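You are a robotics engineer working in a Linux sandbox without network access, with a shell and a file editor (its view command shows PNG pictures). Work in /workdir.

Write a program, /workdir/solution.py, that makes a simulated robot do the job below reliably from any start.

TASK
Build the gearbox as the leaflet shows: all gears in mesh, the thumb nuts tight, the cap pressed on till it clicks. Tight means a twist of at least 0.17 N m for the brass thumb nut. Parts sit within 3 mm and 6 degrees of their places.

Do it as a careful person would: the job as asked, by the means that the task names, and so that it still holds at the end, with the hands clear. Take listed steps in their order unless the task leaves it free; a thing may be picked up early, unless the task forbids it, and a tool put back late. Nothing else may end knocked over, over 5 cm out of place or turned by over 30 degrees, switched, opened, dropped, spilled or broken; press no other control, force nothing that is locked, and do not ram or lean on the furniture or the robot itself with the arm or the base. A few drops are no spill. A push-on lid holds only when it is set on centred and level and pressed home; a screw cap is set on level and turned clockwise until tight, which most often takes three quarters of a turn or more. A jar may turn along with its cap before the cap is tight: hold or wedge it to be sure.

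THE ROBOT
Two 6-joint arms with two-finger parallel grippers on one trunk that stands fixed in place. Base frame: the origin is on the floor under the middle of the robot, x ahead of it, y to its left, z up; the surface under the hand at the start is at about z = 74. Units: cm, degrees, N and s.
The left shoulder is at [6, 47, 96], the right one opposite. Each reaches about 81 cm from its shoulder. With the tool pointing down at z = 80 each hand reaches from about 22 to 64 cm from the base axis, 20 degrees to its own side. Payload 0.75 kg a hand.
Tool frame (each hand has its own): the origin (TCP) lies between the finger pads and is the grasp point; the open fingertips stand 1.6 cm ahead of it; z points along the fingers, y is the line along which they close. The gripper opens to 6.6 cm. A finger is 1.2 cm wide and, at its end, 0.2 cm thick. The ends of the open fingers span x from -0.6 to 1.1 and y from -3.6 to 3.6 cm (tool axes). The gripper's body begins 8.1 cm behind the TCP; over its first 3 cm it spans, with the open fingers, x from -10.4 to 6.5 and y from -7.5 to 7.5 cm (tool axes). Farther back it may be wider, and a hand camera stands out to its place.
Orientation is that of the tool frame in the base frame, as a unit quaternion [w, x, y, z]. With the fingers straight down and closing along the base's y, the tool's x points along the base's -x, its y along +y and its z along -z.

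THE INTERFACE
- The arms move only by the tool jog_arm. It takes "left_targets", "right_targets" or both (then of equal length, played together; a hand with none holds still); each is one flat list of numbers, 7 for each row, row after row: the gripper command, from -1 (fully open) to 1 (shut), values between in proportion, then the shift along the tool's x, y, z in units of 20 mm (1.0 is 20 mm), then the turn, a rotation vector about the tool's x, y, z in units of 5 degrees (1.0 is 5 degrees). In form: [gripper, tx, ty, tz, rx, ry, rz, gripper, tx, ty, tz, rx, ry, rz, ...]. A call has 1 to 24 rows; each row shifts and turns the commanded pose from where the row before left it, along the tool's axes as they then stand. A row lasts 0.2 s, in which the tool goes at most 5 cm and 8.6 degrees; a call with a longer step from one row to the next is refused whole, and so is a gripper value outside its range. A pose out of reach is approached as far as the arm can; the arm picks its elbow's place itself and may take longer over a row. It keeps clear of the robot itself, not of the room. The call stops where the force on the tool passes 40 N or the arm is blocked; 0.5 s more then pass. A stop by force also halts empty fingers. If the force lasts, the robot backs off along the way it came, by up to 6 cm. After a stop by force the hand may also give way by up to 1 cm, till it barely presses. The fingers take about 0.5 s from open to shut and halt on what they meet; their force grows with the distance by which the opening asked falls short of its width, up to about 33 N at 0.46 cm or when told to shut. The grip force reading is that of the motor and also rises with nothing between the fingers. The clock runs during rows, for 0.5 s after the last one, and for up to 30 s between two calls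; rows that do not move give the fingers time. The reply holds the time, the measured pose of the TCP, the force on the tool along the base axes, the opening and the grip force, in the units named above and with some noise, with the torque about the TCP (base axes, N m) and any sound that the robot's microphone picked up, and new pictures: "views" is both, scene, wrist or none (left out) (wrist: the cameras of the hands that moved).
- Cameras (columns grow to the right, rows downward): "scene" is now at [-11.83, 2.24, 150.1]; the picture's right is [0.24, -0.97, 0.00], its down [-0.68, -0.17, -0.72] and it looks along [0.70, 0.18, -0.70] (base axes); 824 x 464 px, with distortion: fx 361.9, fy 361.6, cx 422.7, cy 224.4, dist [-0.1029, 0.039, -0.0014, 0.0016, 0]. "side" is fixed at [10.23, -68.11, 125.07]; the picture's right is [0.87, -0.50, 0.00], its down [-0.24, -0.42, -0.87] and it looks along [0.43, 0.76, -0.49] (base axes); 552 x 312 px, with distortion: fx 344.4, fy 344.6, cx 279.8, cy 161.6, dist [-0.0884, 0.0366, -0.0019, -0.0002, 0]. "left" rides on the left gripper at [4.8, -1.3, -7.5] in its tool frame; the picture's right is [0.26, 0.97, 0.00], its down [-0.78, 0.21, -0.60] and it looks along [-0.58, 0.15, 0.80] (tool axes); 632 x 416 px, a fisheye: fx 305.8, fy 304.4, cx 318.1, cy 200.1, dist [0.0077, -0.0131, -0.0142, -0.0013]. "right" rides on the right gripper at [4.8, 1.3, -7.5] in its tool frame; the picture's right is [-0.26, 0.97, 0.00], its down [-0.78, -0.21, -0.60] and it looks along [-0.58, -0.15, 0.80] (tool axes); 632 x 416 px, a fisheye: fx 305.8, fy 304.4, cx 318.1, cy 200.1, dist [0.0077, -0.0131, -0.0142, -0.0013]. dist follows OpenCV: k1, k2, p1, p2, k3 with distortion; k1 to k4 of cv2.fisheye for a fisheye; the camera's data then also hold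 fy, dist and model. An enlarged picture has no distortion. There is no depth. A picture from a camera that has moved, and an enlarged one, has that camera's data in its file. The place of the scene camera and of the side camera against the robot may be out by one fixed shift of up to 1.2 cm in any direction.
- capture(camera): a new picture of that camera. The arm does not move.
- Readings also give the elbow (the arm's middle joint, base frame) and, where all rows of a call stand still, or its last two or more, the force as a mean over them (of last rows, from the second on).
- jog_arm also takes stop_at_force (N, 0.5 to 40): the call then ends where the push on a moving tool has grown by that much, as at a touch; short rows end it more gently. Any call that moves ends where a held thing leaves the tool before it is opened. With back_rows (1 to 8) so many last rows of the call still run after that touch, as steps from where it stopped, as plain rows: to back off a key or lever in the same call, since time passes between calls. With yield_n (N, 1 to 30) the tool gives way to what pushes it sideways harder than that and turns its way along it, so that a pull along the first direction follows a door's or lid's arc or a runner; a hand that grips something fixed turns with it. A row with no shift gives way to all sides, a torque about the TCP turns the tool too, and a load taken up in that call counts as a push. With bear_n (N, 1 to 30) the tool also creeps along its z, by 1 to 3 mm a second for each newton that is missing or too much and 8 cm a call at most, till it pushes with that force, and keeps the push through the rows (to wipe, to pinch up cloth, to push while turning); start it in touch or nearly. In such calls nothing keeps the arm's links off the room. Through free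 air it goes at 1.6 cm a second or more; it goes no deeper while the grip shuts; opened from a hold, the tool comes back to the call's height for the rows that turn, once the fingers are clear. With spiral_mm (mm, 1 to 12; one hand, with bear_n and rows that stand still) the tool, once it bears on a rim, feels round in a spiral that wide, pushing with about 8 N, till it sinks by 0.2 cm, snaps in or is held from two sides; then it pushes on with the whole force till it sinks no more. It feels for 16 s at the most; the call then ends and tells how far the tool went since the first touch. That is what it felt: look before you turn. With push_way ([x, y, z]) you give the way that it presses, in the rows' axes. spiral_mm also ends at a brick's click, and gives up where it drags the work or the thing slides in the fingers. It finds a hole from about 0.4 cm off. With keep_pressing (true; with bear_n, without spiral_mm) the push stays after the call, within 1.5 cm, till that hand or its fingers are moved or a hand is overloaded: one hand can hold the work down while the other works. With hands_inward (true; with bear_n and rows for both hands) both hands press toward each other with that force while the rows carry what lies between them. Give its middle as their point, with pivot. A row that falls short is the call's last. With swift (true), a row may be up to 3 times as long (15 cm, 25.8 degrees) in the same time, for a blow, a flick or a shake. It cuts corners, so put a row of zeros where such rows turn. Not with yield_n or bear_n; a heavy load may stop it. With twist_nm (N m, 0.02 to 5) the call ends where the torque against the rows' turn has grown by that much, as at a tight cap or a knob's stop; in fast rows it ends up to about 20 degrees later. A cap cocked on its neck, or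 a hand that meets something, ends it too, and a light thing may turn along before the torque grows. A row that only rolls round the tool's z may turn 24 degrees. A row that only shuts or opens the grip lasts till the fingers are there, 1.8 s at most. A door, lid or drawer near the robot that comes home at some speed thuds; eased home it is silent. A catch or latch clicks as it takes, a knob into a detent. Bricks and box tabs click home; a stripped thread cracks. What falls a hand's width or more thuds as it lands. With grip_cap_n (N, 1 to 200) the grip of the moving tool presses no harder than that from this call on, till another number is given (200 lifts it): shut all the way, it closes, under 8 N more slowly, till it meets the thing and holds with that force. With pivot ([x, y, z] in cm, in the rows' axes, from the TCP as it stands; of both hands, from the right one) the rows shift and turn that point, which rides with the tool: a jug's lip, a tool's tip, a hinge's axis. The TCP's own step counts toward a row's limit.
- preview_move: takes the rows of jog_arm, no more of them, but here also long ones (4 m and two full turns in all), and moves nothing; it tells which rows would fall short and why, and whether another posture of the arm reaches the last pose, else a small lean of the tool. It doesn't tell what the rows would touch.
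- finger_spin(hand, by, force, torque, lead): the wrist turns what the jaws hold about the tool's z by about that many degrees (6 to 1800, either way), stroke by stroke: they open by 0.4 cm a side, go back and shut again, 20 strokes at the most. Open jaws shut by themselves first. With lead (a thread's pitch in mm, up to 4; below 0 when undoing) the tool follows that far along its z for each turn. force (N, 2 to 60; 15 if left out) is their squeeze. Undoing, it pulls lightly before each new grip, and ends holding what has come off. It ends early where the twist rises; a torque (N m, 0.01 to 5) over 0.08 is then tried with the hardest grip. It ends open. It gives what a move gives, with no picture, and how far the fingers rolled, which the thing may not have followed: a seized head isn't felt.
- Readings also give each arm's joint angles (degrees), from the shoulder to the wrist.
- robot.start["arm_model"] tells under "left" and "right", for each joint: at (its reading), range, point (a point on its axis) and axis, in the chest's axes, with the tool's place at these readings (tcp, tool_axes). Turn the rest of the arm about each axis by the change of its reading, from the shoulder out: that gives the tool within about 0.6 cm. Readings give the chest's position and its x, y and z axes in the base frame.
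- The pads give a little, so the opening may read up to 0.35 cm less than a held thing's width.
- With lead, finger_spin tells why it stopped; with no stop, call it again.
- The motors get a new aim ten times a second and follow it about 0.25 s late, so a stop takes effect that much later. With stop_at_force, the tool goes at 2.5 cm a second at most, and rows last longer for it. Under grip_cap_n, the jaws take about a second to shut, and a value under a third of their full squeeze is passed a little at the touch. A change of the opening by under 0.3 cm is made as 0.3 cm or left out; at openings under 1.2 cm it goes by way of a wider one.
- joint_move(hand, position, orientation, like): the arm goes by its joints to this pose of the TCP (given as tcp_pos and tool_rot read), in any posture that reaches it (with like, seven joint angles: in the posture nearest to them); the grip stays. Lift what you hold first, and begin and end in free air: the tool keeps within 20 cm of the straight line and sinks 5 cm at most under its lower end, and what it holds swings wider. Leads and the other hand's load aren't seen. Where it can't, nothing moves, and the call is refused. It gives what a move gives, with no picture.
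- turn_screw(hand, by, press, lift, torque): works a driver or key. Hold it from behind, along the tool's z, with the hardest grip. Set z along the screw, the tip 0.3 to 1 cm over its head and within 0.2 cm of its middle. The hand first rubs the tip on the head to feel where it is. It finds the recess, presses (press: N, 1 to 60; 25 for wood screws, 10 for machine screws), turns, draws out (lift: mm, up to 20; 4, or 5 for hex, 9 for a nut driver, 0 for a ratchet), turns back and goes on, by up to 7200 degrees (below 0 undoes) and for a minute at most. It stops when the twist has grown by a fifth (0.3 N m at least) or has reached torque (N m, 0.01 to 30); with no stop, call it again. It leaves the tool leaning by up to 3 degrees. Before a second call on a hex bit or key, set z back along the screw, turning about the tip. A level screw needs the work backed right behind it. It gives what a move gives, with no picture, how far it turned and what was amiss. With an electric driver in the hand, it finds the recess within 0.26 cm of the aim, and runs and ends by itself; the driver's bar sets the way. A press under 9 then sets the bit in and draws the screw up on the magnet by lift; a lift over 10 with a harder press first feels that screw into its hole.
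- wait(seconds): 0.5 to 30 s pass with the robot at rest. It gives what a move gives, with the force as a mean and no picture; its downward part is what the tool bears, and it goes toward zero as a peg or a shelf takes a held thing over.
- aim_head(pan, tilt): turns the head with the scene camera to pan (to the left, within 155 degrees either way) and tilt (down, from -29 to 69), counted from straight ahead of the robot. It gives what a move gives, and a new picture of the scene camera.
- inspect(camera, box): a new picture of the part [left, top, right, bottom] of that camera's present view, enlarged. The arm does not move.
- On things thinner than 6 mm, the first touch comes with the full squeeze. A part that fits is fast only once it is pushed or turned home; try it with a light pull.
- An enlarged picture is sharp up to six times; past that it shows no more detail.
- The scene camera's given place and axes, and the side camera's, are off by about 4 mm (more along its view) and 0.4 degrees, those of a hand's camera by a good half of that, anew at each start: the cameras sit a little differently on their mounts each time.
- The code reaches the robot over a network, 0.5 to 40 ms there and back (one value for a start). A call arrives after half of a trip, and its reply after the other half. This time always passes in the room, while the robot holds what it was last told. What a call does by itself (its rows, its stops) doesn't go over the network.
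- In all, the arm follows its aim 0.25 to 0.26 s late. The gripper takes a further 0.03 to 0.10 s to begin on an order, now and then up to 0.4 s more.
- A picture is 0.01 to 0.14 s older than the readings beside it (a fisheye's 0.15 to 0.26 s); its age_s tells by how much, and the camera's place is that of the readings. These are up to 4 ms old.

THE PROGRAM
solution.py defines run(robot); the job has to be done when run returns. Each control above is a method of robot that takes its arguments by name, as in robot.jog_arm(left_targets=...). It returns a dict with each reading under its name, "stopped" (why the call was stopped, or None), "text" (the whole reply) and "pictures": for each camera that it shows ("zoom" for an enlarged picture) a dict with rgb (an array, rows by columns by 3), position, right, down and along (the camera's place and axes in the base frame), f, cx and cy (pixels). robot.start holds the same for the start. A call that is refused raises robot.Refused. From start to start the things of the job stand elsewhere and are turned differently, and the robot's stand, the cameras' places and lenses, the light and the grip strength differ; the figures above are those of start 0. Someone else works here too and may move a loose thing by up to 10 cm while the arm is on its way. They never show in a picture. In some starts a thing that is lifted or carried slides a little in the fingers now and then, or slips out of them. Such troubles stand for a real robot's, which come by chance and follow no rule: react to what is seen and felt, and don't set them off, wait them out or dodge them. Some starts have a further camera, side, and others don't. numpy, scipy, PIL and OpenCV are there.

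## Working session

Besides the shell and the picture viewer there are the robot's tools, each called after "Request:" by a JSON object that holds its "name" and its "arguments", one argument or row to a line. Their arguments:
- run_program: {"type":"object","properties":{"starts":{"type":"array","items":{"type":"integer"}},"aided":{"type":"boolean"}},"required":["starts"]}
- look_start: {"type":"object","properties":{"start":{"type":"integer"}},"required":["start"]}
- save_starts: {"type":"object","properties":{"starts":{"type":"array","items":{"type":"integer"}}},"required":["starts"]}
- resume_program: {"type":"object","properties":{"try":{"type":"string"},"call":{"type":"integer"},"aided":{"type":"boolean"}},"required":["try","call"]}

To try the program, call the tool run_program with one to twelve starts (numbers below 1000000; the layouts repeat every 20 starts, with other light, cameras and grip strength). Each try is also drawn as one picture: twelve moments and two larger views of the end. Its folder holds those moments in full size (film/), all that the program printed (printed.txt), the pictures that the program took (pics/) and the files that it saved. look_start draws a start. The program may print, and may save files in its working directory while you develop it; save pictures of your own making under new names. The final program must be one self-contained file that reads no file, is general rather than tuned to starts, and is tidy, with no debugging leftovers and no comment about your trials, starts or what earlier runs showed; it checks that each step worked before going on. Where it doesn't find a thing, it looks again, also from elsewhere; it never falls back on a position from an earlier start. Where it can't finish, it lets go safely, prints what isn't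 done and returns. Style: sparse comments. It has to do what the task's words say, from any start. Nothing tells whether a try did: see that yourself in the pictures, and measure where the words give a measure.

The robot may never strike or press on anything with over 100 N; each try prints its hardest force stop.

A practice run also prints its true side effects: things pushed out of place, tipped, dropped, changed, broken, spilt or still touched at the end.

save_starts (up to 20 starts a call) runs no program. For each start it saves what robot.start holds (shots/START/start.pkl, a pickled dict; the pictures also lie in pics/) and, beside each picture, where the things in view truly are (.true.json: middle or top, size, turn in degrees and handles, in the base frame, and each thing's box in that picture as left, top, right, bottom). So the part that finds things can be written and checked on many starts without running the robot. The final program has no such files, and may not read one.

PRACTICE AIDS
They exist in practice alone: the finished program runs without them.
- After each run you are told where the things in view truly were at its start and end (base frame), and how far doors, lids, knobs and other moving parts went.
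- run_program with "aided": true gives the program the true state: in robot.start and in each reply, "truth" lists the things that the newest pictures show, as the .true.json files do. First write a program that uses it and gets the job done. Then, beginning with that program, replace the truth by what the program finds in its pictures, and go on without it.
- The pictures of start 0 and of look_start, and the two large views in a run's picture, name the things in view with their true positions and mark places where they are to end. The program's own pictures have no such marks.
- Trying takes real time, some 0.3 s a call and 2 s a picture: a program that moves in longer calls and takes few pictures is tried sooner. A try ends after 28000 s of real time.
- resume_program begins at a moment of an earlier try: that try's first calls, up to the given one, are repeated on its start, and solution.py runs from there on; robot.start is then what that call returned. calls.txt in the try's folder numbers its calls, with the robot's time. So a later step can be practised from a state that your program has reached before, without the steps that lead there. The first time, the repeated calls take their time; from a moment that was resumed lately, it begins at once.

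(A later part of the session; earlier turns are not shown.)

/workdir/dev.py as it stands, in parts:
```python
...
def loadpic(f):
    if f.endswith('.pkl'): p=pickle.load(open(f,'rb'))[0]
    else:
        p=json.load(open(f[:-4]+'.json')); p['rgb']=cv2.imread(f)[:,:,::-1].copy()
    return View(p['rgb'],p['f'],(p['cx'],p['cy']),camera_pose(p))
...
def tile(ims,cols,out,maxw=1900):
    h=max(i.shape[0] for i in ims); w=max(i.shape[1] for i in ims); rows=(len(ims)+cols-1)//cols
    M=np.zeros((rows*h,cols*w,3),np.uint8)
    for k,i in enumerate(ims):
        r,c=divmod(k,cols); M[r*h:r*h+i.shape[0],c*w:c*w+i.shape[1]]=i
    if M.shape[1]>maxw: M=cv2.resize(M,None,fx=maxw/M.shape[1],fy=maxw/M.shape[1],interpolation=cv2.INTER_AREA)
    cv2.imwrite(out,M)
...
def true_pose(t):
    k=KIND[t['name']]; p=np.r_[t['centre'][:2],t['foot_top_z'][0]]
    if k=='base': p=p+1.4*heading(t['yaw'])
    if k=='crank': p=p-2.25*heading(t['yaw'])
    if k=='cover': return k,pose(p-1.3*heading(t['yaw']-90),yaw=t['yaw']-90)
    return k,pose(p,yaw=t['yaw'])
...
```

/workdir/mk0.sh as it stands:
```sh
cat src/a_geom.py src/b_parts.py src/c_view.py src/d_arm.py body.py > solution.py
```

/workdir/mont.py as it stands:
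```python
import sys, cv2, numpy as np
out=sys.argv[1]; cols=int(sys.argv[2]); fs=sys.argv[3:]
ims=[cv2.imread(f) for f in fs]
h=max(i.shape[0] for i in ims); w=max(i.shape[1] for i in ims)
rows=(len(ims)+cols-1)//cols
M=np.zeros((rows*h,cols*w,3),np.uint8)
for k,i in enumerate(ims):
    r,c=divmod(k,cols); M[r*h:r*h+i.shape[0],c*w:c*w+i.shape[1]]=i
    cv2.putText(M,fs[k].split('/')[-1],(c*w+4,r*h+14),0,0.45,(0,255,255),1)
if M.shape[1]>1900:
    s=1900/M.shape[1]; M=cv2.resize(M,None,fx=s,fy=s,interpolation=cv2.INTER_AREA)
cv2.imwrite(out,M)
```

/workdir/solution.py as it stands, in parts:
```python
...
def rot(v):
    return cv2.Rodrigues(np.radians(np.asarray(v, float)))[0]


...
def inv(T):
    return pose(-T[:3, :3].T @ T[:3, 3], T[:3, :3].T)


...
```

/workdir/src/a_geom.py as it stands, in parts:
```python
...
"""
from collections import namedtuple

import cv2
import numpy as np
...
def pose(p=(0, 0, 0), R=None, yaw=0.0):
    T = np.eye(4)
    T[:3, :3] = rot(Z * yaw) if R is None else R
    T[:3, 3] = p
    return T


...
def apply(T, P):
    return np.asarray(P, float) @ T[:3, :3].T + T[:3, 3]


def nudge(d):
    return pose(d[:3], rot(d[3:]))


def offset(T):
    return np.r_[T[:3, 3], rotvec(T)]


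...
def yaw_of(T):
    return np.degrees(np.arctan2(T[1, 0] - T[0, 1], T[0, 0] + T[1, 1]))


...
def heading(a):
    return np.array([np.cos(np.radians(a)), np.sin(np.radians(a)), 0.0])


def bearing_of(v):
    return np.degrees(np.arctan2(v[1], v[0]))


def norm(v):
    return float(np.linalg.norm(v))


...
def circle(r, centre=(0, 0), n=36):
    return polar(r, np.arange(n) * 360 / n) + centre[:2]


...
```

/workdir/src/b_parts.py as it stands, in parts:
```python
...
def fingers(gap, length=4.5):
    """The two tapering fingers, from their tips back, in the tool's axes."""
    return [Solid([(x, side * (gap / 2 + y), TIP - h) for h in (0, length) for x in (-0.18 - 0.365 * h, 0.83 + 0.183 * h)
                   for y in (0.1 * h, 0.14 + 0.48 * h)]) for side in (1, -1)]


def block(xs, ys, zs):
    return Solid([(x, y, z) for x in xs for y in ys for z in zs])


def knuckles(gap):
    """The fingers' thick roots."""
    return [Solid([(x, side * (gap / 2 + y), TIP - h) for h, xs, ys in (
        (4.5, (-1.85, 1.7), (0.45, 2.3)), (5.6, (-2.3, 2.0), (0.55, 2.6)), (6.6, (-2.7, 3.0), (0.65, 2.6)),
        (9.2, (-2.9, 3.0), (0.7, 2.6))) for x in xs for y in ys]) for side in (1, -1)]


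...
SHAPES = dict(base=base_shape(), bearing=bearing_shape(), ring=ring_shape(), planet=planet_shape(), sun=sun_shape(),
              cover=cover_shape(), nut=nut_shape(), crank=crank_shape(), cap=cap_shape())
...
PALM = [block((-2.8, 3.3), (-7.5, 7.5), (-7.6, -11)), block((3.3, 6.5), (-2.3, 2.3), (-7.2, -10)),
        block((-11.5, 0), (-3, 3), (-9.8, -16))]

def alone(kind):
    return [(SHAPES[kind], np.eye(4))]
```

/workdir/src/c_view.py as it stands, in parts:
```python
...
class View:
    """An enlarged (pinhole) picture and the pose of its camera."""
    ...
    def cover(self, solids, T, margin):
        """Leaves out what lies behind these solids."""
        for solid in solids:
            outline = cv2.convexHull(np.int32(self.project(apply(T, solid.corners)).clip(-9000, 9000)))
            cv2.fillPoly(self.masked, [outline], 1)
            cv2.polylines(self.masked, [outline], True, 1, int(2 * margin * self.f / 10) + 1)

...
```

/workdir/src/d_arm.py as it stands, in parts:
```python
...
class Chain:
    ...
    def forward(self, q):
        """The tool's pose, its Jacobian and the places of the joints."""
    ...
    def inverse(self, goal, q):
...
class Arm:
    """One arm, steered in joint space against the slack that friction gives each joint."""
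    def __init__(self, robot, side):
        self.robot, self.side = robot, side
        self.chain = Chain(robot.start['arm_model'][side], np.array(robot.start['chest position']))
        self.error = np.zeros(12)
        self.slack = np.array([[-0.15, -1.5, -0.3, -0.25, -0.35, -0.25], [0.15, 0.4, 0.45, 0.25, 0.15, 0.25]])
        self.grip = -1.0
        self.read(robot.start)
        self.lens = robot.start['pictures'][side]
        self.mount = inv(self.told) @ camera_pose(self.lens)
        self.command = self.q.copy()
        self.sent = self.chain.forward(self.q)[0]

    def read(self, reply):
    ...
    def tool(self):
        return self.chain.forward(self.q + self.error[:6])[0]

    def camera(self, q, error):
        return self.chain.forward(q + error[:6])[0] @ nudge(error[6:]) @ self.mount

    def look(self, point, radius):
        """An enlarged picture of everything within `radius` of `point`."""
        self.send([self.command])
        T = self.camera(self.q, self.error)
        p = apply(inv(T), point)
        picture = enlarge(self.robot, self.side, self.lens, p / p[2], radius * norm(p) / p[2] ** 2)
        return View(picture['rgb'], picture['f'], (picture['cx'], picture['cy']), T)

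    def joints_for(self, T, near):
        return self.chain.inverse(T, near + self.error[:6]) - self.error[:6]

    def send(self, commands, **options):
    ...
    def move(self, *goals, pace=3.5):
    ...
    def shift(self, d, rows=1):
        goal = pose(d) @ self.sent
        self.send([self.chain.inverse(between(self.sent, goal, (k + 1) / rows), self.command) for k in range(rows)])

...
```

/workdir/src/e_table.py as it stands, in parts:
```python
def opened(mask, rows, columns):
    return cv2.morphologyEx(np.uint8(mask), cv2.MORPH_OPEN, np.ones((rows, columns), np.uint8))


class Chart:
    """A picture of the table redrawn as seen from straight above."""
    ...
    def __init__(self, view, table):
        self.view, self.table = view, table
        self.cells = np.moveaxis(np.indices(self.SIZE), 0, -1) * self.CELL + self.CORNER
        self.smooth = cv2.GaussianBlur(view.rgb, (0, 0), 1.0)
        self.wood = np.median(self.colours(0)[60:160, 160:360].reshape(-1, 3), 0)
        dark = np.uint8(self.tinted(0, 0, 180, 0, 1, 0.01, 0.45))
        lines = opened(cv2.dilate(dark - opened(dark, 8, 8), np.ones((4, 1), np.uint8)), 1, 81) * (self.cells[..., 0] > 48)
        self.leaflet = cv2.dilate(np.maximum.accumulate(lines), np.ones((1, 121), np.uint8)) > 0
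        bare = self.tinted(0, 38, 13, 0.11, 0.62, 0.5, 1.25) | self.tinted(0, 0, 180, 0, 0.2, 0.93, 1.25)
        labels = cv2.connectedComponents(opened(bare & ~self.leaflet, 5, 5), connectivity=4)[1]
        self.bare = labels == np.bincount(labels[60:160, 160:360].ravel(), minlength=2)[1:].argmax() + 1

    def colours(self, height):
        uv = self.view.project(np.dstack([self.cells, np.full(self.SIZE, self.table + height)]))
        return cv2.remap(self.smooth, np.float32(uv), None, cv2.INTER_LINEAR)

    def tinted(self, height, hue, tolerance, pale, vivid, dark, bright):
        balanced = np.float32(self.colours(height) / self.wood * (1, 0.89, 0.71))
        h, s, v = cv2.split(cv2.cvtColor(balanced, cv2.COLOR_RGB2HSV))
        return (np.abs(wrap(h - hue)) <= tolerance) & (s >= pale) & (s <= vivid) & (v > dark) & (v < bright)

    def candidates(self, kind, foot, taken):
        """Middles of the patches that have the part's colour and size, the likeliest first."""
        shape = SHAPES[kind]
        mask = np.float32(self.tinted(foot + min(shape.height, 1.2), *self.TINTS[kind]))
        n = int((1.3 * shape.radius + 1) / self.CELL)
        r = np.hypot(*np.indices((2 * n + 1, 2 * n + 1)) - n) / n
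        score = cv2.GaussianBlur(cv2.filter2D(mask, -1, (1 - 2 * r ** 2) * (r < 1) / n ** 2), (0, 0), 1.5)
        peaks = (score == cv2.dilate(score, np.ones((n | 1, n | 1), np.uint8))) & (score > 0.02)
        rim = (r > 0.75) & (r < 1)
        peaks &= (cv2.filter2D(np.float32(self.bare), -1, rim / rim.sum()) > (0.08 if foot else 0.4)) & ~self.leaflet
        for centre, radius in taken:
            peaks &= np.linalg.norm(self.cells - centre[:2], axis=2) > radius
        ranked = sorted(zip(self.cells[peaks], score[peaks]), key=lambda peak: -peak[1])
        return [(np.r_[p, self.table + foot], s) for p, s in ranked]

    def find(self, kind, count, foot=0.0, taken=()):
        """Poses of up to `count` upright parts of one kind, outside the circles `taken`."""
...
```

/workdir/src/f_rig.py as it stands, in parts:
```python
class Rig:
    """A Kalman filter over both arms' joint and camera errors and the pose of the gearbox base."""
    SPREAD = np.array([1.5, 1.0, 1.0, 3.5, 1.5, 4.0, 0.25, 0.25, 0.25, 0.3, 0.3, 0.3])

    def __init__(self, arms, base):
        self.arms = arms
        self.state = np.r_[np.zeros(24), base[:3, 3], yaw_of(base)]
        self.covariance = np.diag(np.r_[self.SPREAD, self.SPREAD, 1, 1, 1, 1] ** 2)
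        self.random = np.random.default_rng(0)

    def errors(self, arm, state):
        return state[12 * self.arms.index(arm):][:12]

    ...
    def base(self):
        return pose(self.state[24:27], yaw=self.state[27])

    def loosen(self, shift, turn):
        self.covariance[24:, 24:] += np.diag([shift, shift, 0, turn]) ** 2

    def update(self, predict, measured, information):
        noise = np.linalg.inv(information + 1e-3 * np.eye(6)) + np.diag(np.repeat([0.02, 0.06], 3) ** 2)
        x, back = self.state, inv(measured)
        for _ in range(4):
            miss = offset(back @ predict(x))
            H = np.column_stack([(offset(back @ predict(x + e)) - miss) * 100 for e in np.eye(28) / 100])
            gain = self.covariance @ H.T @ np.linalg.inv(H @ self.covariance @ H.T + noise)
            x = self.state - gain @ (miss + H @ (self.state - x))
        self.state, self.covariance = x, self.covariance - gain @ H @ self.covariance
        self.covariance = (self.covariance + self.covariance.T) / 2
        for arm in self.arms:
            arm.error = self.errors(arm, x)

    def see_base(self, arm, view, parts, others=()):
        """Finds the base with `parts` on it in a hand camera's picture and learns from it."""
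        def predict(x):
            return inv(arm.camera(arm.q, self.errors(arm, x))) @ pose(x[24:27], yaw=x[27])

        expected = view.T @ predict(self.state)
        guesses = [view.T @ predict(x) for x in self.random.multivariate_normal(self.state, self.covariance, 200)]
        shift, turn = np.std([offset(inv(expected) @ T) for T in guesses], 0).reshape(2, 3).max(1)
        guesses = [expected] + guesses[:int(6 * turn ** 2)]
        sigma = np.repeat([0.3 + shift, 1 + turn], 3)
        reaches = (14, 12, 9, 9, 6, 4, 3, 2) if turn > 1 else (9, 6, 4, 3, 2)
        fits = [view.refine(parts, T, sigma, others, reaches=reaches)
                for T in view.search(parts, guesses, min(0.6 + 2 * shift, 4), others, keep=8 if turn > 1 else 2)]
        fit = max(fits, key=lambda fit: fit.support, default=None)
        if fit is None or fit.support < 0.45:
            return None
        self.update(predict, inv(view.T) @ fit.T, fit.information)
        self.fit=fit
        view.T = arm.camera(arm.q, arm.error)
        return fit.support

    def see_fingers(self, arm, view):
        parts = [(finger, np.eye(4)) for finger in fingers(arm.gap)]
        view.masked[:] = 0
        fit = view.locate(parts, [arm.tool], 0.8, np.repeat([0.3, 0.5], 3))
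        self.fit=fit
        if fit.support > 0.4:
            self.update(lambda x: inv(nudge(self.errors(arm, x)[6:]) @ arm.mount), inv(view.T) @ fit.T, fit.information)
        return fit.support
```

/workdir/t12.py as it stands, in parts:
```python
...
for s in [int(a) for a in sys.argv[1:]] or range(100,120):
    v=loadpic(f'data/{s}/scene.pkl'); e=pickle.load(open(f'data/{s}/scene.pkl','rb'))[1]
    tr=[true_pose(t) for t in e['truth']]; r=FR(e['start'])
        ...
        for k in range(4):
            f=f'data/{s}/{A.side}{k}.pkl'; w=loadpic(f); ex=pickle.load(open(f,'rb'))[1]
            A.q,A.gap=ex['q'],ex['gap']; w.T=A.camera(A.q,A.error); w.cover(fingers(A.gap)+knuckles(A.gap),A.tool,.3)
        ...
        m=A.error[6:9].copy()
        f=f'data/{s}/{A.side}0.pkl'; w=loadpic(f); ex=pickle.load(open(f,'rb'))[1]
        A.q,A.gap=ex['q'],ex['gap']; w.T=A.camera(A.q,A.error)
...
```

View /workdir/v/wood.png

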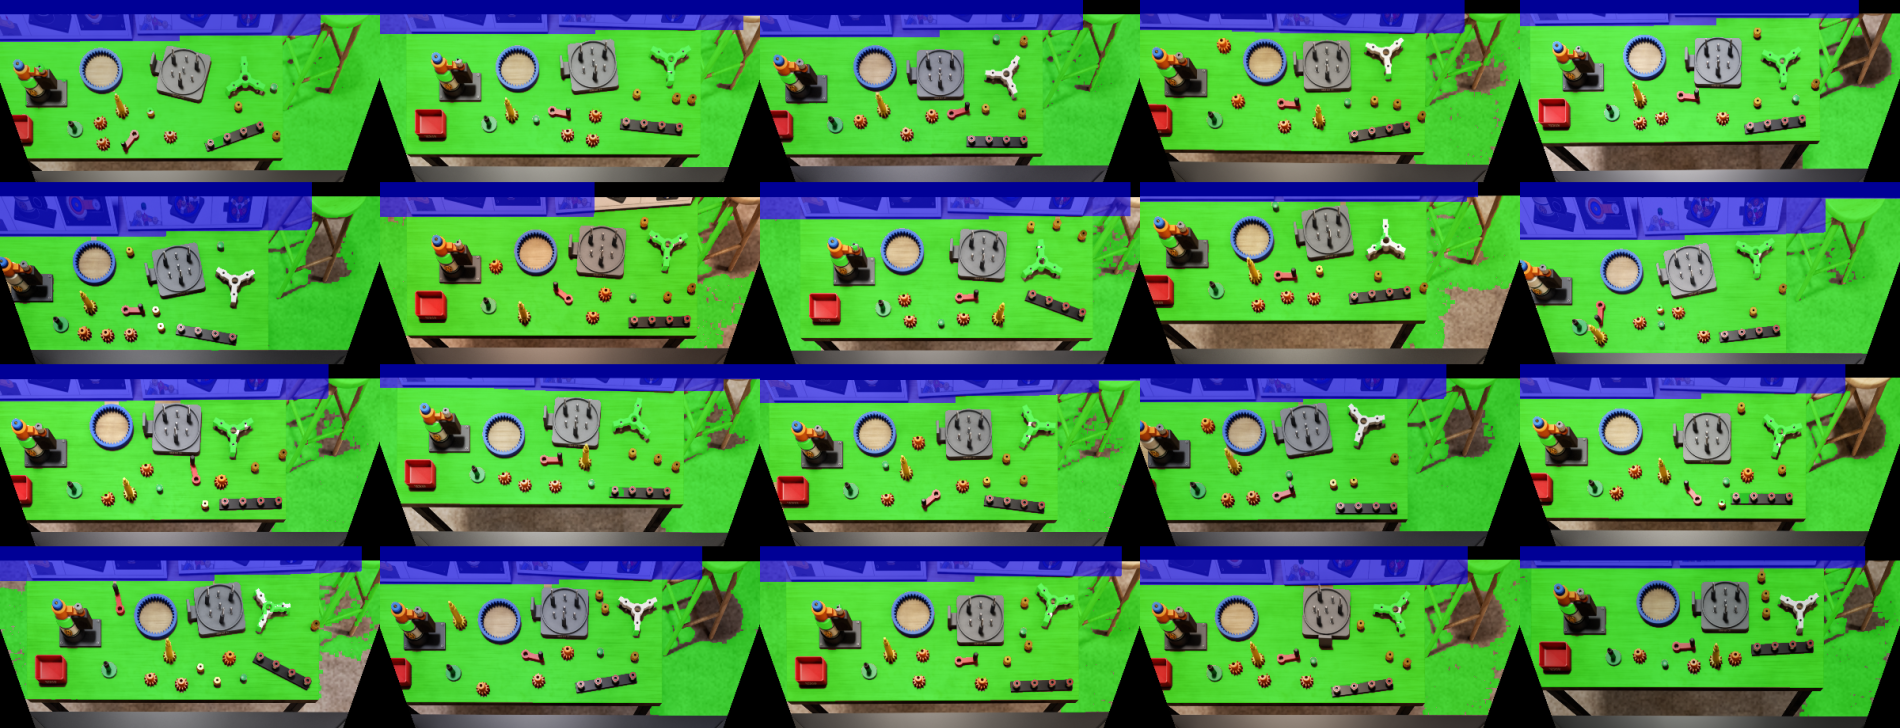

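```bash
cd /workdir; cat > t13.py <<'E'
exec(open('dev.py').read())
from scipy.optimize import least_squares
class FR:
    def __init__(s,st): s.start=st
ALL={}
for s in range(100,120):
    v=loadpic(f'data/{s}/scene.pkl'); e=pickle.load(open(f'data/{s}/scene.pkl','rb'))[1]
    tr=[true_pose(t) for t in e['truth']]; r=FR(e['start'])
    arms=[Arm(r,'left'),Arm(r,'right')]
    rig=Rig(arms,Chart(v,74).find('base',1)[0]); obs=[]; x0=rig.state.copy()
    for i,A in enumerate(arms):
        for k in (0,1,2,3,0):
            f=f'data/{s}/{A.side}{k}.pkl'; w=loadpic(f); ex=pickle.load(open(f,'rb'))[1]
            A.q,A.gap=ex['q'],ex['gap']; w.T=C=A.camera(A.q,A.error); w.cover(fingers(A.gap)+knuckles(A.gap),A.tool,.3)
            if any(o[0]==i and o[1] is not None and np.allclose(o[1],A.q) for o in obs): continue
            if rig.see_base(A,w,alone('base')): obs.append((i,A.q,inv(C)@rig.fit.T,rig.fit.information))
        f=f'data/{s}/{A.side}0.pkl'; w=loadpic(f); ex=pickle.load(open(f,'rb'))[1]
        A.q,A.gap=ex['q'],ex['gap']; w.T=C=A.camera(A.q,A.error)
        rig.see_fingers(A,w); obs.append((i,None,inv(C)@rig.fit.T,rig.fit.information))
    ALL[s]=(obs,x0,rig.state,tr[0][1],{k:v for k,v in e['start'].items()})
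pickle.dump(ALL,open('v/obs.pkl','wb'))
E
python3 t13.py
cat > t14.py <<'E'
exec(open('dev.py').read())
from scipy.optimize import least_squares
class FR:
    def __init__(s,st): s.start=st
ALL=pickle.load(open('v/obs.pkl','rb'))
for s,(obs,x0,xe,B,st) in ALL.items():
    arms=[Arm(FR(st),'left'),Arm(FR(st),'right')]
    sig=np.r_[Rig.SPREAD,Rig.SPREAD,1,1,1,1]
    W=[np.linalg.cholesky(np.linalg.inv(np.linalg.inv(o[3]+1e-3*np.eye(6))+np.diag(np.repeat([.02,.06],3)**2))).T for o in obs]
    def res(x,sig,x0):
        r=[(x-x0)/sig]
        for (i,q,M,_),w in zip(obs,W):
            A=arms[i]; e=x[12*i:12*i+12]
            P=inv(nudge(e[6:])@A.mount) if q is None else inv(A.camera(q,e))@pose(x[24:27],yaw=x[27])
            r.append(w@offset(inv(M)@P))
        return np.concatenate(r)
    a=least_squares(res,xe,args=(sig,x0)); x=a.x
    t=np.r_[B[:3,3],yaw_of(B)]; s2=sig.copy(); s2[24:]=[.05,.05,.02,.3]; x1=x0.copy(); x1[24:]=t
    b=least_squares(res,xe,args=(s2,x1))
    print(s,'ekf',xe[24:]-t,'batch',x[24:]-t,'chi %.0f %.0f'%(2*a.cost,2*b.cost),b.x[:6],b.x[12:18])
E
python3 t14.py
```

```text
100 ekf [0.13 0.06 0.07 0.16] batch [0.12 0.05 0.07 0.15] chi 24 25 [ 1.59  0.28 -0.33 -3.98 -0.72 -6.07] [ 0.71  0.13  0.27 -1.83 -0.98 -2.9 ]
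101 ekf [ 0.86 -0.28  0.12 -0.55] batch [ 0.86 -0.27  0.11 -0.53] chi 19 67 [ 0.37 -1.46  2.69  0.56 -4.18  0.01] [ 0.08 -0.07  0.06  0.45 -0.62 -3.19]
102 ekf [-0.29  0.3   0.04  0.45] batch [-0.3   0.3   0.05  0.45] chi 15 31 [ 1.14  0.74 -0.85 -3.82  1.15 -3.26] [-1.13 -0.09  0.11  2.87  0.76 -1.57]
103 ekf [ 0.22 -0.04  0.06 -0.06] batch [ 0.21 -0.03  0.06 -0.06] chi 14 14 [-0.82 -0.3   0.34  2.34  0.02 -1.73] [-0.04 -0.36  0.55  0.38 -0.76  0.24]
104 ekf [ 0.44  0.54 -0.13  0.29] batch [ 0.45  0.55 -0.13  0.3 ] chi 19 48 [ 0.44  0.39 -0.45 -1.8   0.03 -1.11] [ 0.33 -1.19  2.05  0.31 -3.38  2.2 ]
105 ekf [-0.3   0.03 -0.08  0.35] batch [-0.3   0.03 -0.08  0.35] chi 11 18 [-1.46  0.05 -0.24  3.    1.39  1.43] [ 0.52  0.45 -0.49 -2.06  0.71 -1.47]
106 ekf [-0.38 -0.17  0.11 -0.59] batch [-0.39 -0.16  0.11 -0.61] chi 20 32 [-0.02  0.09 -0.18 -0.07  0.21  3.08] [-0.62  0.66 -1.24  0.99  2.3  -0.02]
107 ekf [0.44 0.33 0.03 0.82] batch [0.43 0.33 0.03 0.82] chi 16 34 [-0.22 -0.12  0.35  0.23 -0.07 -0.65] [ 0.37 -0.97  1.37  0.6  -2.75  2.4 ]
108 ekf [-0.32 -0.31 -0.09 -0.2 ] batch [-0.32 -0.31 -0.09 -0.19] chi 22 30 [ 0.62 -0.08  0.44 -1.84 -0.87 -1.29] [-0.99  0.62 -1.04  1.49  1.97 -4.37]
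109 ekf [0.35 0.09 0.11 0.19] batch [0.34 0.1  0.12 0.19] chi 25 33 [-1.45 -0.62  0.78  3.58 -0.13  0.32] [ 1.84 -0.12  0.73 -3.82 -3.23 -0.43]
110 ekf [ 0.3  -0.23  0.03 -0.72] batch [ 0.3  -0.23  0.04 -0.72] chi 15 26 [-0.48 -0.62  1.04  1.7  -1.38 -1.2 ] [-0.99 -0.32  0.47  2.39 -0.02 -2.38]
111 ekf [-0.29  0.18  0.14  0.09] batch [-0.3   0.18  0.14  0.1 ] chi 16 20 [-0.25  0.72 -1.34 -0.16  2.15  1.29] [ 0.56  0.06 -0.12 -1.2  -0.13 -2.27]
112 ekf [ 0.77  0.31 -0.07 -0.2 ] batch [ 0.77  0.3  -0.08 -0.21] chi 21 68 [ 0.04 -0.83  1.23  0.4  -1.76  1.82] [ 0.51 -0.86  1.23  0.33 -2.61  1.43]
113 ekf [0.01 0.51 0.02 0.01] batch [0.01 0.52 0.01 0.01] chi 29 43 [ 2.26  0.83 -0.93 -6.52  0.34  1.3 ] [-0.19 -0.71  1.08  1.26 -1.46 -3.98]
114 ekf [0.16 0.48 0.   0.39] batch [ 0.16  0.49 -0.    0.38] chi 14 31 [ 0.68  0.45 -0.44 -2.7   0.41  0.88] [ 0.03 -0.61  1.26  0.7  -2.15 -1.81]
115 ekf [-0.12 -0.37 -0.08 -0.61] batch [-0.12 -0.37 -0.08 -0.61] chi 18 27 [ 0.19 -0.47  0.9  -0.01 -1.04  1.66] [-1.7  -0.07 -0.01  3.73  1.42 -3.91]
116 ekf [0.05 0.18 0.02 0.27] batch [0.05 0.18 0.01 0.27] chi 12 14 [ 0.58  0.07  0.02 -1.86 -0.02 -2.09] [ 0.25 -0.21  0.23 -0.21 -0.56  1.64]
117 ekf [-0.28 -0.21  0.13 -0.34] batch [-0.27 -0.21  0.13 -0.33] chi 18 24 [-0.05  0.03  0.07  0.11  0.02  2.4 ] [-1.42  0.37 -0.48  2.85  1.56  0.67]
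118 ekf [-0.49  0.14 -0.09  0.12] batch [-0.5   0.13 -0.08  0.11] chi 20 42 [ 1.04  1.15 -1.64 -3.84  2.07  1.38] [ 0.92  0.78 -1.   -3.23  1.3  -1.76]
119 ekf [-0.35  0.31  0.21  0.39] batch [-0.36  0.32  0.21  0.4 ] chi 17 27 [-0.39  0.8  -1.59  0.17  2.64 -0.32] [-0.21  0.19 -0.4   0.51  0.72 -1.87]
```

```bash
cd /workdir; cat > t14.py <<'E'
exec(open('dev.py').read())
from scipy.optimize import least_squares
class FR:
    def __init__(s,st): s.start=st
ALL=pickle.load(open('v/obs.pkl','rb'))
for mode in ('shift','shared','turn'):
  tot=0
  for s,(obs,x0,xe,B,st) in ALL.items():
    arms=[Arm(FR(st),'left'),Arm(FR(st),'right')]
    sig=np.r_[Rig.SPREAD,Rig.SPREAD,.05,.05,.02,.3,[1]*6]
    W=[np.linalg.cholesky(np.linalg.inv(np.linalg.inv(o[3]+1e-3*np.eye(6))+np.diag(np.repeat([.02,.06],3)**2))).T for o in obs]
    def res(x,sig,x0):
        r=[(x-x0)/sig]
        for (i,q,M,_),w in zip(obs,W):
            A=arms[i]; e=x[12*i:12*i+12]; g=x[28+3*i:31+3*i]
            G=pose(g) if mode=='shift' else pose(x[28:31]) if mode=='shared' else pose(A.chain.shoulder)@pose(R=rot(g))@pose(-A.chain.shoulder)
            P=inv(nudge(e[6:])@A.mount) if q is None else inv(G@A.camera(q,e))@pose(x[24:27],yaw=x[27])
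            r.append(w@offset(inv(M)@P))
        return np.concatenate(r)
    t=np.r_[B[:3,3],yaw_of(B)]; x1=np.r_[x0[:24],t,np.zeros(6)]
    b=least_squares(res,np.r_[xe,np.zeros(6)],args=(sig,x1)); tot+=2*b.cost
    if mode=='shift' or s in(101,112,104): print(mode,s,'chi %.0f'%(2*b.cost),b.x[:6],b.x[12:18],b.x[28:])
  print(mode,tot/20)
E
python3 t14.py
```

```text
shift 100 chi 17 [ 1.18 -0.05 -0.11 -4.03 -0.7  -6.4 ] [ 0.3   0.17  0.23 -1.87 -0.98 -3.11] [-0.3  -0.37 -0.22 -0.37  0.31  0.01]
shift 101 chi 17 [-0.25  0.06 -0.09  0.54 -3.22 -0.1 ] [ 0.16  0.54 -0.99  0.43 -0.34 -3.42] [-1.19  0.07 -0.04 -0.37 -0.35 -0.04]
shift 102 chi 14 [ 1.1   0.13  0.07 -3.82  0.96 -3.36] [-1.31 -0.24  0.21  2.86  0.78 -1.61] [ 0.3  -0.35 -0.04 -0.06  0.1  -0.1 ]
shift 103 chi 11 [-0.8  -0.1  -0.1   2.33  0.18 -1.72] [-0.06 -0.1   0.14  0.38 -0.66  0.23] [-0.12  0.13 -0.06 -0.15 -0.07  0.03]
shift 104 chi 19 [ 0.27  0.43 -0.25 -1.82 -0.12 -1.19] [ 0.16  0.02  0.14  0.29 -2.87  2.06] [-0.18 -0.24  0.16 -0.66 -0.32  0.1 ]
shift 105 chi 11 [-0.91 -0.24  0.28  3.03  1.21  1.7 ] [ 0.39  0.39 -0.16 -2.05  0.56 -1.42] [0.58 0.23 0.03 0.01 0.19 0.14]
shift 106 chi 18 [-0.1   0.07 -0.15 -0.06  0.2   3.16] [ 0.28  0.06 -0.43  1.04  2.11  0.48] [-0.04 -0.06 -0.01  0.86 -0.47 -0.09]
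shift 107 chi 15 [ 0.16  0.02  0.17  0.23 -0.03 -0.63] [-0.15 -0.16  0.08  0.59 -2.37  2.26] [ 0.29  0.3   0.04 -0.78  0.04 -0.01]
shift 108 chi 20 [ 0.72 -0.    0.43 -1.83 -0.9  -1.19] [-0.72  0.04  0.32  1.52  1.42 -4.24] [0.12 0.12 0.08 0.53 0.05 0.19]
shift 109 chi 23 [-1.44 -0.51  0.45  3.56  0.02  0.14] [ 1.39  0.14 -0.01 -3.85 -2.93 -0.55] [-0.13  0.08 -0.09 -0.61  0.13 -0.18]
shift 110 chi 14 [-0.94 -0.07  0.13  1.68 -1.14 -1.29] [-0.61 -0.11  0.21  2.39  0.03 -2.33] [-0.65 -0.13  0.    0.24 -0.33  0.06]
shift 111 chi 12 [-0.07 -0.22 -0.09 -0.15  1.87  1.39] [ 0.67 -0.09  0.04 -1.18 -0.15 -2.18] [ 0.44 -0.1  -0.26  0.16 -0.08 -0.06]
shift 112 chi 19 [-0.39  0.03 -0.07  0.38 -1.39  1.75] [ 0.67  0.27 -0.5   0.32 -2.19  1.32] [-0.75 -0.16  0.14 -0.51 -0.64  0.06]
shift 113 chi 25 [ 1.45  0.08 -0.01 -6.55  0.15  0.8 ] [-0.17  0.04  0.04  1.25 -1.19 -4.05] [-0.27 -0.93 -0.2  -0.14 -0.29  0.17]
shift 114 chi 11 [ 0.44  0.03  0.23 -2.72  0.24  0.64] [-0.34  0.05  0.2   0.68 -1.87 -1.99] [-0.03 -0.43 -0.02 -0.57 -0.06  0.04]
shift 115 chi 13 [ 0.    0.2  -0.16 -0.02 -0.73  1.7 ] [-0.86 -0.31  0.64  3.78  1.14 -3.46] [-0.35  0.1   0.08  0.76 -0.47  0.15]
shift 116 chi 11 [ 0.53 -0.24  0.41 -1.87 -0.08 -2.19] [-0.02  0.05 -0.1  -0.23 -0.5   1.53] [ 0.03 -0.15 -0.1  -0.31  0.13  0.07]
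shift 117 chi 16 [-0.14  0.13 -0.06  0.12  0.05  2.43] [-1.02 -0.31  0.31  2.88  1.4   0.88] [-0.07 -0.01  0.02  0.53 -0.08 -0.17]
shift 118 chi 13 [ 0.91  0.27 -0.13 -3.86  1.62  1.29] [ 0.78  0.32 -0.06 -3.25  0.99 -1.82] [ 0.34 -0.46 -0.    0.18  0.3   0.08]
shift 119 chi 15 [ 0.04 -0.28 -0.05  0.19  2.24 -0.18] [-0.07  0.12 -0.41  0.54  0.75 -1.64] [ 0.7   0.05 -0.24  0.14 -0.15 -0.07]
shift 15.628094595962159
shared 101 chi 20 [ 0.03 -0.16  0.26  0.54 -3.32 -0.11] [-0.56  0.52 -1.    0.41 -0.31 -3.74] [-0.87  0.23 -0.07  0.    0.    0.  ]
shared 104 chi 20 [-0.04  0.42 -0.27 -1.82 -0.1  -1.24] [ 0.4   0.    0.22  0.29 -2.91  2.06] [-0.46 -0.52  0.14  0.    0.    0.  ]
shared 112 chi 21 [-0.48 -0.26  0.31  0.38 -1.48  1.68] [ 0.27  0.25 -0.44  0.3  -2.21  1.04] [-0.77 -0.31  0.07  0.    0.    0.  ]
shared 18.546908874422485
turn 101 chi 65 [ 0.26 -1.96  2.58  0.62 -4.05  0.05] [ 0.07 -0.42  0.    0.51 -0.54 -3.08] [ 0.51  0.25 -0.12 -0.39  0.16  0.03]
turn 104 chi 47 [ 0.31  0.33 -0.47 -1.74  0.06 -1.04] [ 0.23 -1.77  1.95  0.33 -3.24  2.22] [ 0.17 -0.07 -0.14 -0.45  0.43  0.1 ]
turn 112 chi 65 [ 0.02 -1.06  1.17  0.34 -1.7   1.76] [ 0.34 -1.65  1.13  0.28 -2.46  1.33] [ 0.08  0.3  -0.01 -0.42  0.73  0.15]
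turn 30.032379741784837
```

```bash
cd /workdir
ls runs | tr '\n' ' '; ls runs/014*; for d in runs/014*; do f=$(ls $d/*.py 2>/dev/null | head -1); [ -n "$f" ] && { sed -n '/def run(/,$p' $f; break; }; done
```

```text
002_start0 003_start0 004_start0 005_start0 005_start3 006_start3 007_start3 008_start2 009_start0 010_start0 011_start4 012_start4 013_start4 014_start4 015_start0 016_start100 017_start101 017_start102 017_start103 017_start104 017_start105 017_start106 017_start107 017_start108 017_start109 017_start110 018_start111 018_start112 018_start113 018_start114 018_start115 018_start116 018_start117 018_start118 018_start119 calls.txt
film
film.png
out.txt
pics
printed.txt
solution.py
def run(robot):
    L,A=Arm(robot,'left'),Arm(robot,'right')
    L.jump(pose([22,35,105],tool_down(0))); A.jump(pose([36,-10,95],tool_down(40)))
    f=open('out.txt','w'); rng=np.random.default_rng(0); E=np.eye(6)
    for trial in range(4):
        p=np.array([41,0,84.])+rng.uniform(-3,3,3)*[1,1,0]; R=tool_down(53+rng.uniform(-25,25),20)
        if trial%2: p+=[-2,-7,0]; R=tool_down(53+rng.uniform(-70,70),0)
        rad=p-A.chain.shoulder; Q=rot(Z*bearing_of(rad)).T
        def miss():
            T,J,_=A.chain.forward(A.q); e=p-T[:3,3]; return e-J[:3,1]*e[2]/J[2,1]
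        for mode in (0,1,2):
            A.move(pose(p+[-3,-4,6],R)); A.move(pose(p+3*Z,R),pose(p+.6*Z+.2*Q[0],R),pace=1.5)
            out=[np.r_[(Q@-miss())[:2],A.tool[2,3]-p[2]]]
            for i in range(8):
                e=miss()
                if norm(e)<.035: break
                A.shift(e*1.1); out.append(np.r_[(Q@-miss())[:2],A.tool[2,3]-p[2]])
            n=len(out)
            for i in range(2):
                c=A.command
                if mode==0: A.send([c+E[1]*.7])
                if mode==1: A.send([c+E[1]*.7+E[5]*1.3,c+E[1]*.7])
                if mode==2: A.send([c+E[5]*1.5,c+E[1]*.35-E[5]*1.5,c+E[1]*.7+E[5]*1.5,c+E[1]*.7])
                out.append(np.r_[(Q@-miss())[:2],A.tool[2,3]-p[2]])
            out=np.array(out)*10
            print(trial,mode,file=f)
            for k in range(3): print('   ','rtz'[k],' '.join('%5.1f'%x for x in out[:n,k]),'|',' '.join('%5.1f'%x for x in out[n:,k]),file=f)
    f.close()
```

```bash
cd /workdir; cat runs/014_start4/out.txt
```

```text
0 0
    r  -1.9  -0.2  -0.1 |  -0.1  -0.2
    t  -1.3  -1.5  -0.3 |   0.1   0.1
    z  -1.7  -3.9  -3.9 | -10.0 -17.1
0 1
    r   0.1   0.1   0.3 |   0.3  -0.0
    t   1.3   1.3  -0.0 |  -0.8  -1.1
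    z   1.3   1.1   0.5 |  -5.7 -12.8
0 2
    r   0.4   0.4   0.4   0.2 |  -0.2  -0.4
    t  -0.9  -1.1  -0.7   0.2 |   0.3   0.3
    z   3.4   3.3   3.2   3.0 |  -1.9  -9.4
1 0
    r   0.6   0.1   0.1  -0.0  -0.1  -0.1  -0.1  -0.2 |  -0.8   0.5
    t   1.6   1.3   0.9  -0.9  -1.0  -1.0  -1.0   0.1 |  -0.0   0.1
    z   4.8   3.8   3.6   3.3   3.0   2.8   2.5   2.7 |  -4.0  -7.7
1 1
    r   0.4   0.5  -0.0 |  -1.1  -0.5
    t  -1.1   0.1   0.3 |   1.6   1.7
    z   2.5   2.1   1.0 |  -3.9  -8.3
1 2
    r   0.8  -0.7  -0.7   0.3 |   0.1   0.8
    t   1.1   1.2   0.5  -0.1 |  -0.4  -1.0
    z   5.3   3.3   2.9   3.5 |  -1.8  -8.7
2 0
    r  -2.3   1.0   1.2   0.8  -0.2 |  -0.2  -0.5
    t   0.2   0.7   0.7   0.9   0.2 |  -0.2  -0.4
    z   0.7   1.4   1.3   0.6  -1.3 |  -3.7 -10.1
2 1
    r   0.6   0.6   0.0  -0.1  -0.2  -0.2  -0.3  -0.1  -0.1 |   0.6   0.6
    t   0.5   1.0   0.6   0.5   0.4  -0.5  -0.7  -0.7  -0.7 |  -0.9  -1.0
    z   3.5   2.5   0.7   0.4   0.2   0.0  -0.1  -0.1  -0.1 |  -3.9 -10.4
2 2
    r  -1.2   0.4   0.7   0.7   0.8  -0.3  -0.4  -0.7  -0.7 |  -0.5  -0.2
    t   0.8   1.0   0.9  -0.4  -0.4  -0.7  -0.7  -0.7  -0.8 |   0.2   0.3
    z   4.4   5.1   5.1   5.2   5.1   1.6   1.2   1.0   0.9 |   0.3  -8.1
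3 0
    r   1.5   0.5  -0.7  -0.8  -0.7   0.3   0.5   0.5   0.6 |   0.5  -0.3
    t   0.8   1.1   0.2  -0.2  -0.3  -0.3  -0.3  -0.2  -0.3 |  -0.2   0.1
    z   8.0   5.5   2.9   2.8   2.8   4.0   4.1   4.2   4.2 |   1.3  -5.4
3 1
    r  -0.8  -0.7   0.2   1.1   1.1  -0.3  -0.4  -0.3  -0.3 |  -0.3   0.3
    t   0.7   0.5  -0.6  -0.6  -0.6  -0.5  -0.4  -0.3  -0.3 |   0.5   0.7
    z   6.1   5.1   4.4   4.7   4.6   1.8   1.7   1.6   1.6 |   1.0  -6.0
3 2
    r   0.2   0.2   0.4   0.5  -0.0  -0.4  -0.6  -0.5  -0.5 |  -0.1   1.2
    t   1.5   1.5  -0.1  -0.6  -0.7  -0.7   0.1   0.3   0.3 |   0.6   0.2
    z   5.6   5.4   5.3   5.1   4.2   3.7   3.5   3.5   3.4 |  -2.6  -8.3
```

```bash
cd /workdir; python3 mont.py v/m.png 2 start0/pics/000_side.png runs/018_start119/film/$(ls runs/018_start119/film | tail -1); ls runs/018_start119/film; cat shots/4/pics/*scene.true.json | python3 -c "
import json,sys
d=json.load(sys.stdin); d=d if isinstance(d,list) else list(d.values())[0]
print([t['name'] for t in d])"
```

```text
00_0s.png
01_5s.png
02_5s.png
03_5s.png
04_11s.png
05_17s.png
06_17s.png
07_24s.png
08_30s.png
09_36s.png
10_36s.png
11_36s.pngTraceback (most recent call last):
  File "<string>", line 4, in <module>
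    print([t['name'] for t in d])
                              ^
TypeError: 'float' object is not iterable
```

View /workdir/v/m.png

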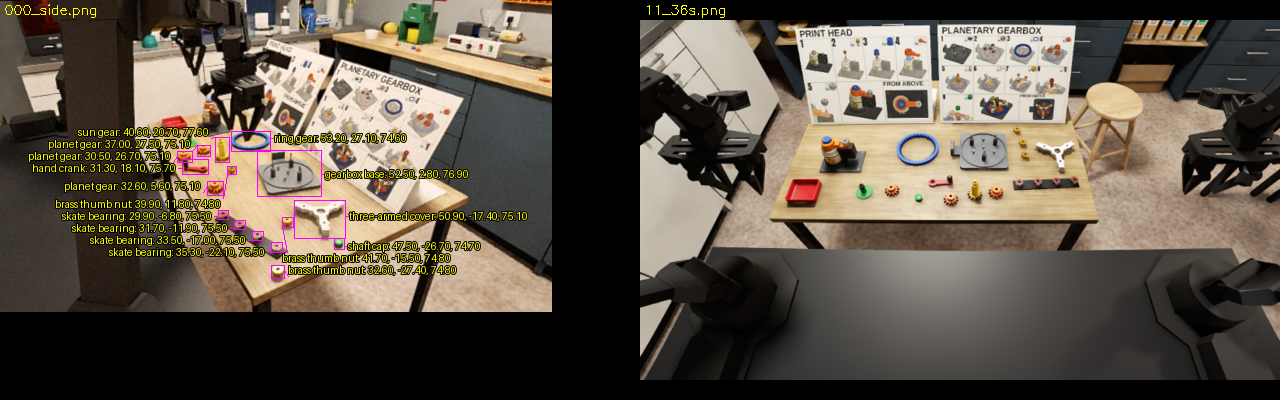

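```bash
cd /workdir; python3 - <<'E'
s=open('src/d_arm.py').read()
s=s.replace("self.error = np.zeros(12)","self.error = np.zeros(15)")
s=s.replace("return self.chain.forward(self.q + self.error[:6])[0]\n","return pose(self.error[12:]) @ self.chain.forward(self.q + self.error[:6])[0]\n")
s=s.replace("return self.chain.forward(q + error[:6])[0] @ nudge(error[6:]) @ self.mount","return pose(error[12:]) @ self.chain.forward(q + error[:6])[0] @ nudge(error[6:12]) @ self.mount")
s=s.replace("return self.chain.inverse(T, near + self.error[:6]) - self.error[:6]","return self.chain.inverse(pose(-self.error[12:]) @ T, near + self.error[:6]) - self.error[:6]")
s=s.replace('''        return View(picture['rgb'], picture['f'], (picture['cx'], picture['cy']), T)
''','''        view = View(picture['rgb'], picture['f'], (picture['cx'], picture['cy']), T)
        view.cover(hand_solids(round(self.gap, 1))[:4], self.tool, 0.12)
        return view

    def azimuth(self, p):
        return bearing_of(p - self.chain.shoulder)

    def distance(self, p):
        return np.linalg.norm(p[..., :2] - self.chain.shoulder[:2], axis=-1)

    def stretch(self, T):
        return self.chain.stretch(pose(-self.error[12:]) @ T)

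    def open(self, gap):
        self.grip = float(np.clip(1 - gap / 3.3, -1, 1))
        self.send([self.command])

    def shut(self):
        self.grip = 1.0
        self.send([self.command] * 2)
''')
s+='''
    def miss(self, point, target):
        """How far beside `target` the shoulder joint alone would lower `point` of the tool, and its height over it."""
        T, J, _ = self.chain.forward(self.q + self.error[:6])
        way = J[:3, 1] + np.cross(np.radians(J[3:, 1]), T[:3, :3] @ point)
        d = target - apply(self.tool, point)
        return d - way * d[2] / way[2], -d[2]

    def line_up(self, goal, point, tolerance, height=0.55):
        """Brings `point` of the tool to rest just over the place that it has with the tool at `goal`."""
        target = apply(goal, point)
        hover = pose(height * (Z + 0.35 * heading(self.azimuth(target)))) @ goal
        for _ in range(3):
            if self.miss(point, target)[1] < height + 1.6:
                self.move(pose(2.2 * Z) @ hover, pace=1.5)
            self.move(pose(0.9 * Z) @ hover, pace=1.5)
            gain, last = 1.0, None
            for _ in range(12):
                miss, over = self.miss(point, target)
                log('   line', miss[:2] * 10, round(over * 10, 1))  #dbg
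                if over < 0.12:
                    break
                if norm(miss) < tolerance and over < height + 0.35:
                    return
                gain = min(gain * 1.6, 3) if last is not None and norm(miss - last) < 0.3 * norm(last) else 1.0
                sink = max(over - height, 0) * (over > height + 0.3)
                self.shift(miss * min(gain, 1 + 0.15 / (norm(miss) + 1e-9)) - sink * (Z + 0.35 * heading(self.azimuth(target))))
                last = miss
            else:
                return

    def dip(self, drop):
        """Lowers the tool by the shoulder joint alone, which keeps it in line."""
        J = self.chain.forward(self.q)[1]
        self.send([self.command - np.eye(6)[1] * drop / J[2, 1]])

    def sink(self, z, point, overrun):
        """Lowers `point` of the tool to the height z. Gives how far short of it something held it up."""
        start = apply(self.tool, point)[2]
        budget = start - z + overrun
        for _ in range(14):
            short = apply(self.tool, point)[2] - z
            log('   sink', round(short * 10, 1), round(budget * 10, 1), self.reply[self.side + '_contact_force'])  #dbg
            if short < 0.1 or budget < 0.05:
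                break
            step = min(max(short, 0.2), 0.7, budget)
            self.shift(-Z * step)
            budget -= step
        return apply(self.tool, point)[2] - z
'''
open('src/d_arm.py','w').write(s)
s=open('src/f_rig.py').read()
s=s.replace("[1.5, 1.0, 1.0, 3.5, 1.5, 4.0, 0.25, 0.25, 0.25, 0.3, 0.3, 0.3]","[1.2, 0.5, 0.5, 3.3, 2.2, 3.5, 0.2, 0.2, 0.2, 0.3, 0.3, 0.3, 0.5, 0.4, 0.15]")
s=s.replace("np.zeros(24)","np.zeros(30)").replace("state[12 * self.arms.index(arm):][:12]","state[15 * self.arms.index(arm):][:15]")
s=s.replace("self.state[24:27], yaw=self.state[27]","self.state[30:33], yaw=self.state[33]").replace("[24:, 24:]","[30:, 30:]").replace("np.eye(28)","np.eye(34)").replace("x[24:27], yaw=x[27]","x[30:33], yaw=x[33]").replace("self.errors(arm, x)[6:]","self.errors(arm, x)[6:12]")
s=s.replace("        self.fit=fit\n","        self.fit = fit  #dbg\n")
open('src/f_rig.py','w').write(s)
s=open('src/b_parts.py').read()
s=s.replace("block((-11.5, 0), (-3, 3), (-9.8, -16))]","block((-11.5, 0), (-3, 3), (-9.8, -16)), block((-5, 5), (-5, 5), (-11, -24))]")
s+='''

@lru_cache(None)
def hand_solids(gap):
    return fingers(gap) + knuckles(gap) + PALM
'''
open('src/b_parts.py','w').write(s)
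s=open('src/a_geom.py').read()
s=s.replace("from collections import namedtuple\n","from collections import namedtuple\nfrom functools import lru_cache\n")
open('src/a_geom.py','w').write(s)
s=open('src/e_table.py').read()
a=s.index("        dark = np.uint8"); b=s.index("        bare = self")
s=s[:a]+'''        self.leaflet = self.behind_leaflets()
'''+s[b:]
s=s.replace('''    def candidates(''','''    def behind_leaflets(self):
        """The cells beyond the long thin shadows at the leaflets' feet."""
        dark = np.uint8(self.tinted(0, 0, 180, 0, 1, 0.01, 0.45) & (self.cells[..., 0] > 48))
        lines = cv2.HoughLinesP(dark - opened(dark, 8, 8), 1, np.pi / 360, 80, minLineLength=88, maxLineGap=16)
        feet = np.zeros(self.SIZE, np.uint8)
        for u0, v0, u1, v1 in [] if lines is None else lines.reshape(-1, 4):
            if abs(v1 - v0) < 0.2 * abs(u1 - u0):
                more = np.array([u1 - u0, v1 - v0]) / np.hypot(u1 - u0, v1 - v0) * 30
                cv2.line(feet, np.int32((u0, v0) - more).tolist(), np.int32((u1, v1) + more).tolist(), 1)
        return np.maximum.accumulate(feet) > 0

    def raster(self, outlines, margin):
        mask = np.zeros(self.SIZE, np.uint8)
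        for outline in outlines:
            hull = cv2.convexHull(np.int32((np.asarray(outline)[:, :2] - self.CORNER)[:, ::-1] / self.CELL))
            cv2.fillPoly(mask, [hull], 1)
            cv2.polylines(mask, [hull], True, 1, int(2 * margin / self.CELL) + 1)
        return mask > 0

    def clutter(self, known, area):
        """Points on the highest things that would fit the patches which no `known` points explain."""
        eye = self.view.T[:3, 3]
        shadows = [eye + (P - eye) * (self.table - eye[2]) / (P[:, 2:] - eye[2]) for P in known]
        patch = opened(~self.bare & ~self.leaflet & ~self.raster(shadows, 1.3) & area, 7, 7)
        points, standing = [np.zeros((0, 3))], patch > 0
        for height in np.arange(1, 16, 2.0):
            k = (eye[2] - self.table) / (eye[2] - self.table - height)
            cell = np.float32((eye[:2] + (self.cells - eye[:2]) * k - self.CORNER) / self.CELL)
            standing &= cv2.remap(patch, cell[..., 1], cell[..., 0], cv2.INTER_NEAREST) > 0
            cells = self.cells[::4, ::4][standing[::4, ::4]]
            points.append(np.c_[cells, np.full(len(cells), self.table + height + 0.5)])
        feet = self.cells[:, ::6][np.diff(self.leaflet[:, ::6], axis=0, prepend=False)]
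        points += [np.c_[feet + (0.35 * height, 0), np.full(len(feet), self.table + height)] for height in range(1, 30, 2)]
        return np.vstack(points)

    def candidates(''')
open('src/e_table.py','w').write(s)
E
cat > t11.py <<'E'
exec(open('dev.py').read())
ims=[]
for s in range(100,120):
    v=loadpic(f'data/{s}/scene.pkl'); e=pickle.load(open(f'data/{s}/scene.pkl','rb'))[1]
    tr=[true_pose(t) for t in e['truth']]
    T=Chart(v,74).find('base',1)[0]; v.T=tr[0][1]@inv(T)@v.T
    c=Chart(v,74)
    known=[apply(W,SHAPES[k].points) for k,W in tr]
    b=np.array([W[:3,3] for k,W in tr if k=='bearing']); strip=np.vstack([b*[1,1,0]+Z*74+2.3*heading(a) for a in range(0,360,45)])
    area=c.raster([np.vstack(known)],0)|c.raster([np.vstack(known)+[0,18,0]],5)
    P=c.clutter(known+[strip],area)
    im=c.colours(0)[:,:,::-1].copy()
    for p in P[np.argsort(P[:,2])]:
        h=(p[2]-74)/16; cv2.circle(im,np.int32((p[:2]-c.CORNER)[::-1]/c.CELL).tolist(),1,(255*(1-h),0,255*h),-1)
    ims.append(im[::-1,::-1])
tile(ims,5,'v/wood.png',1900)
E
python3 t11.py
```

```text
(no output)
```

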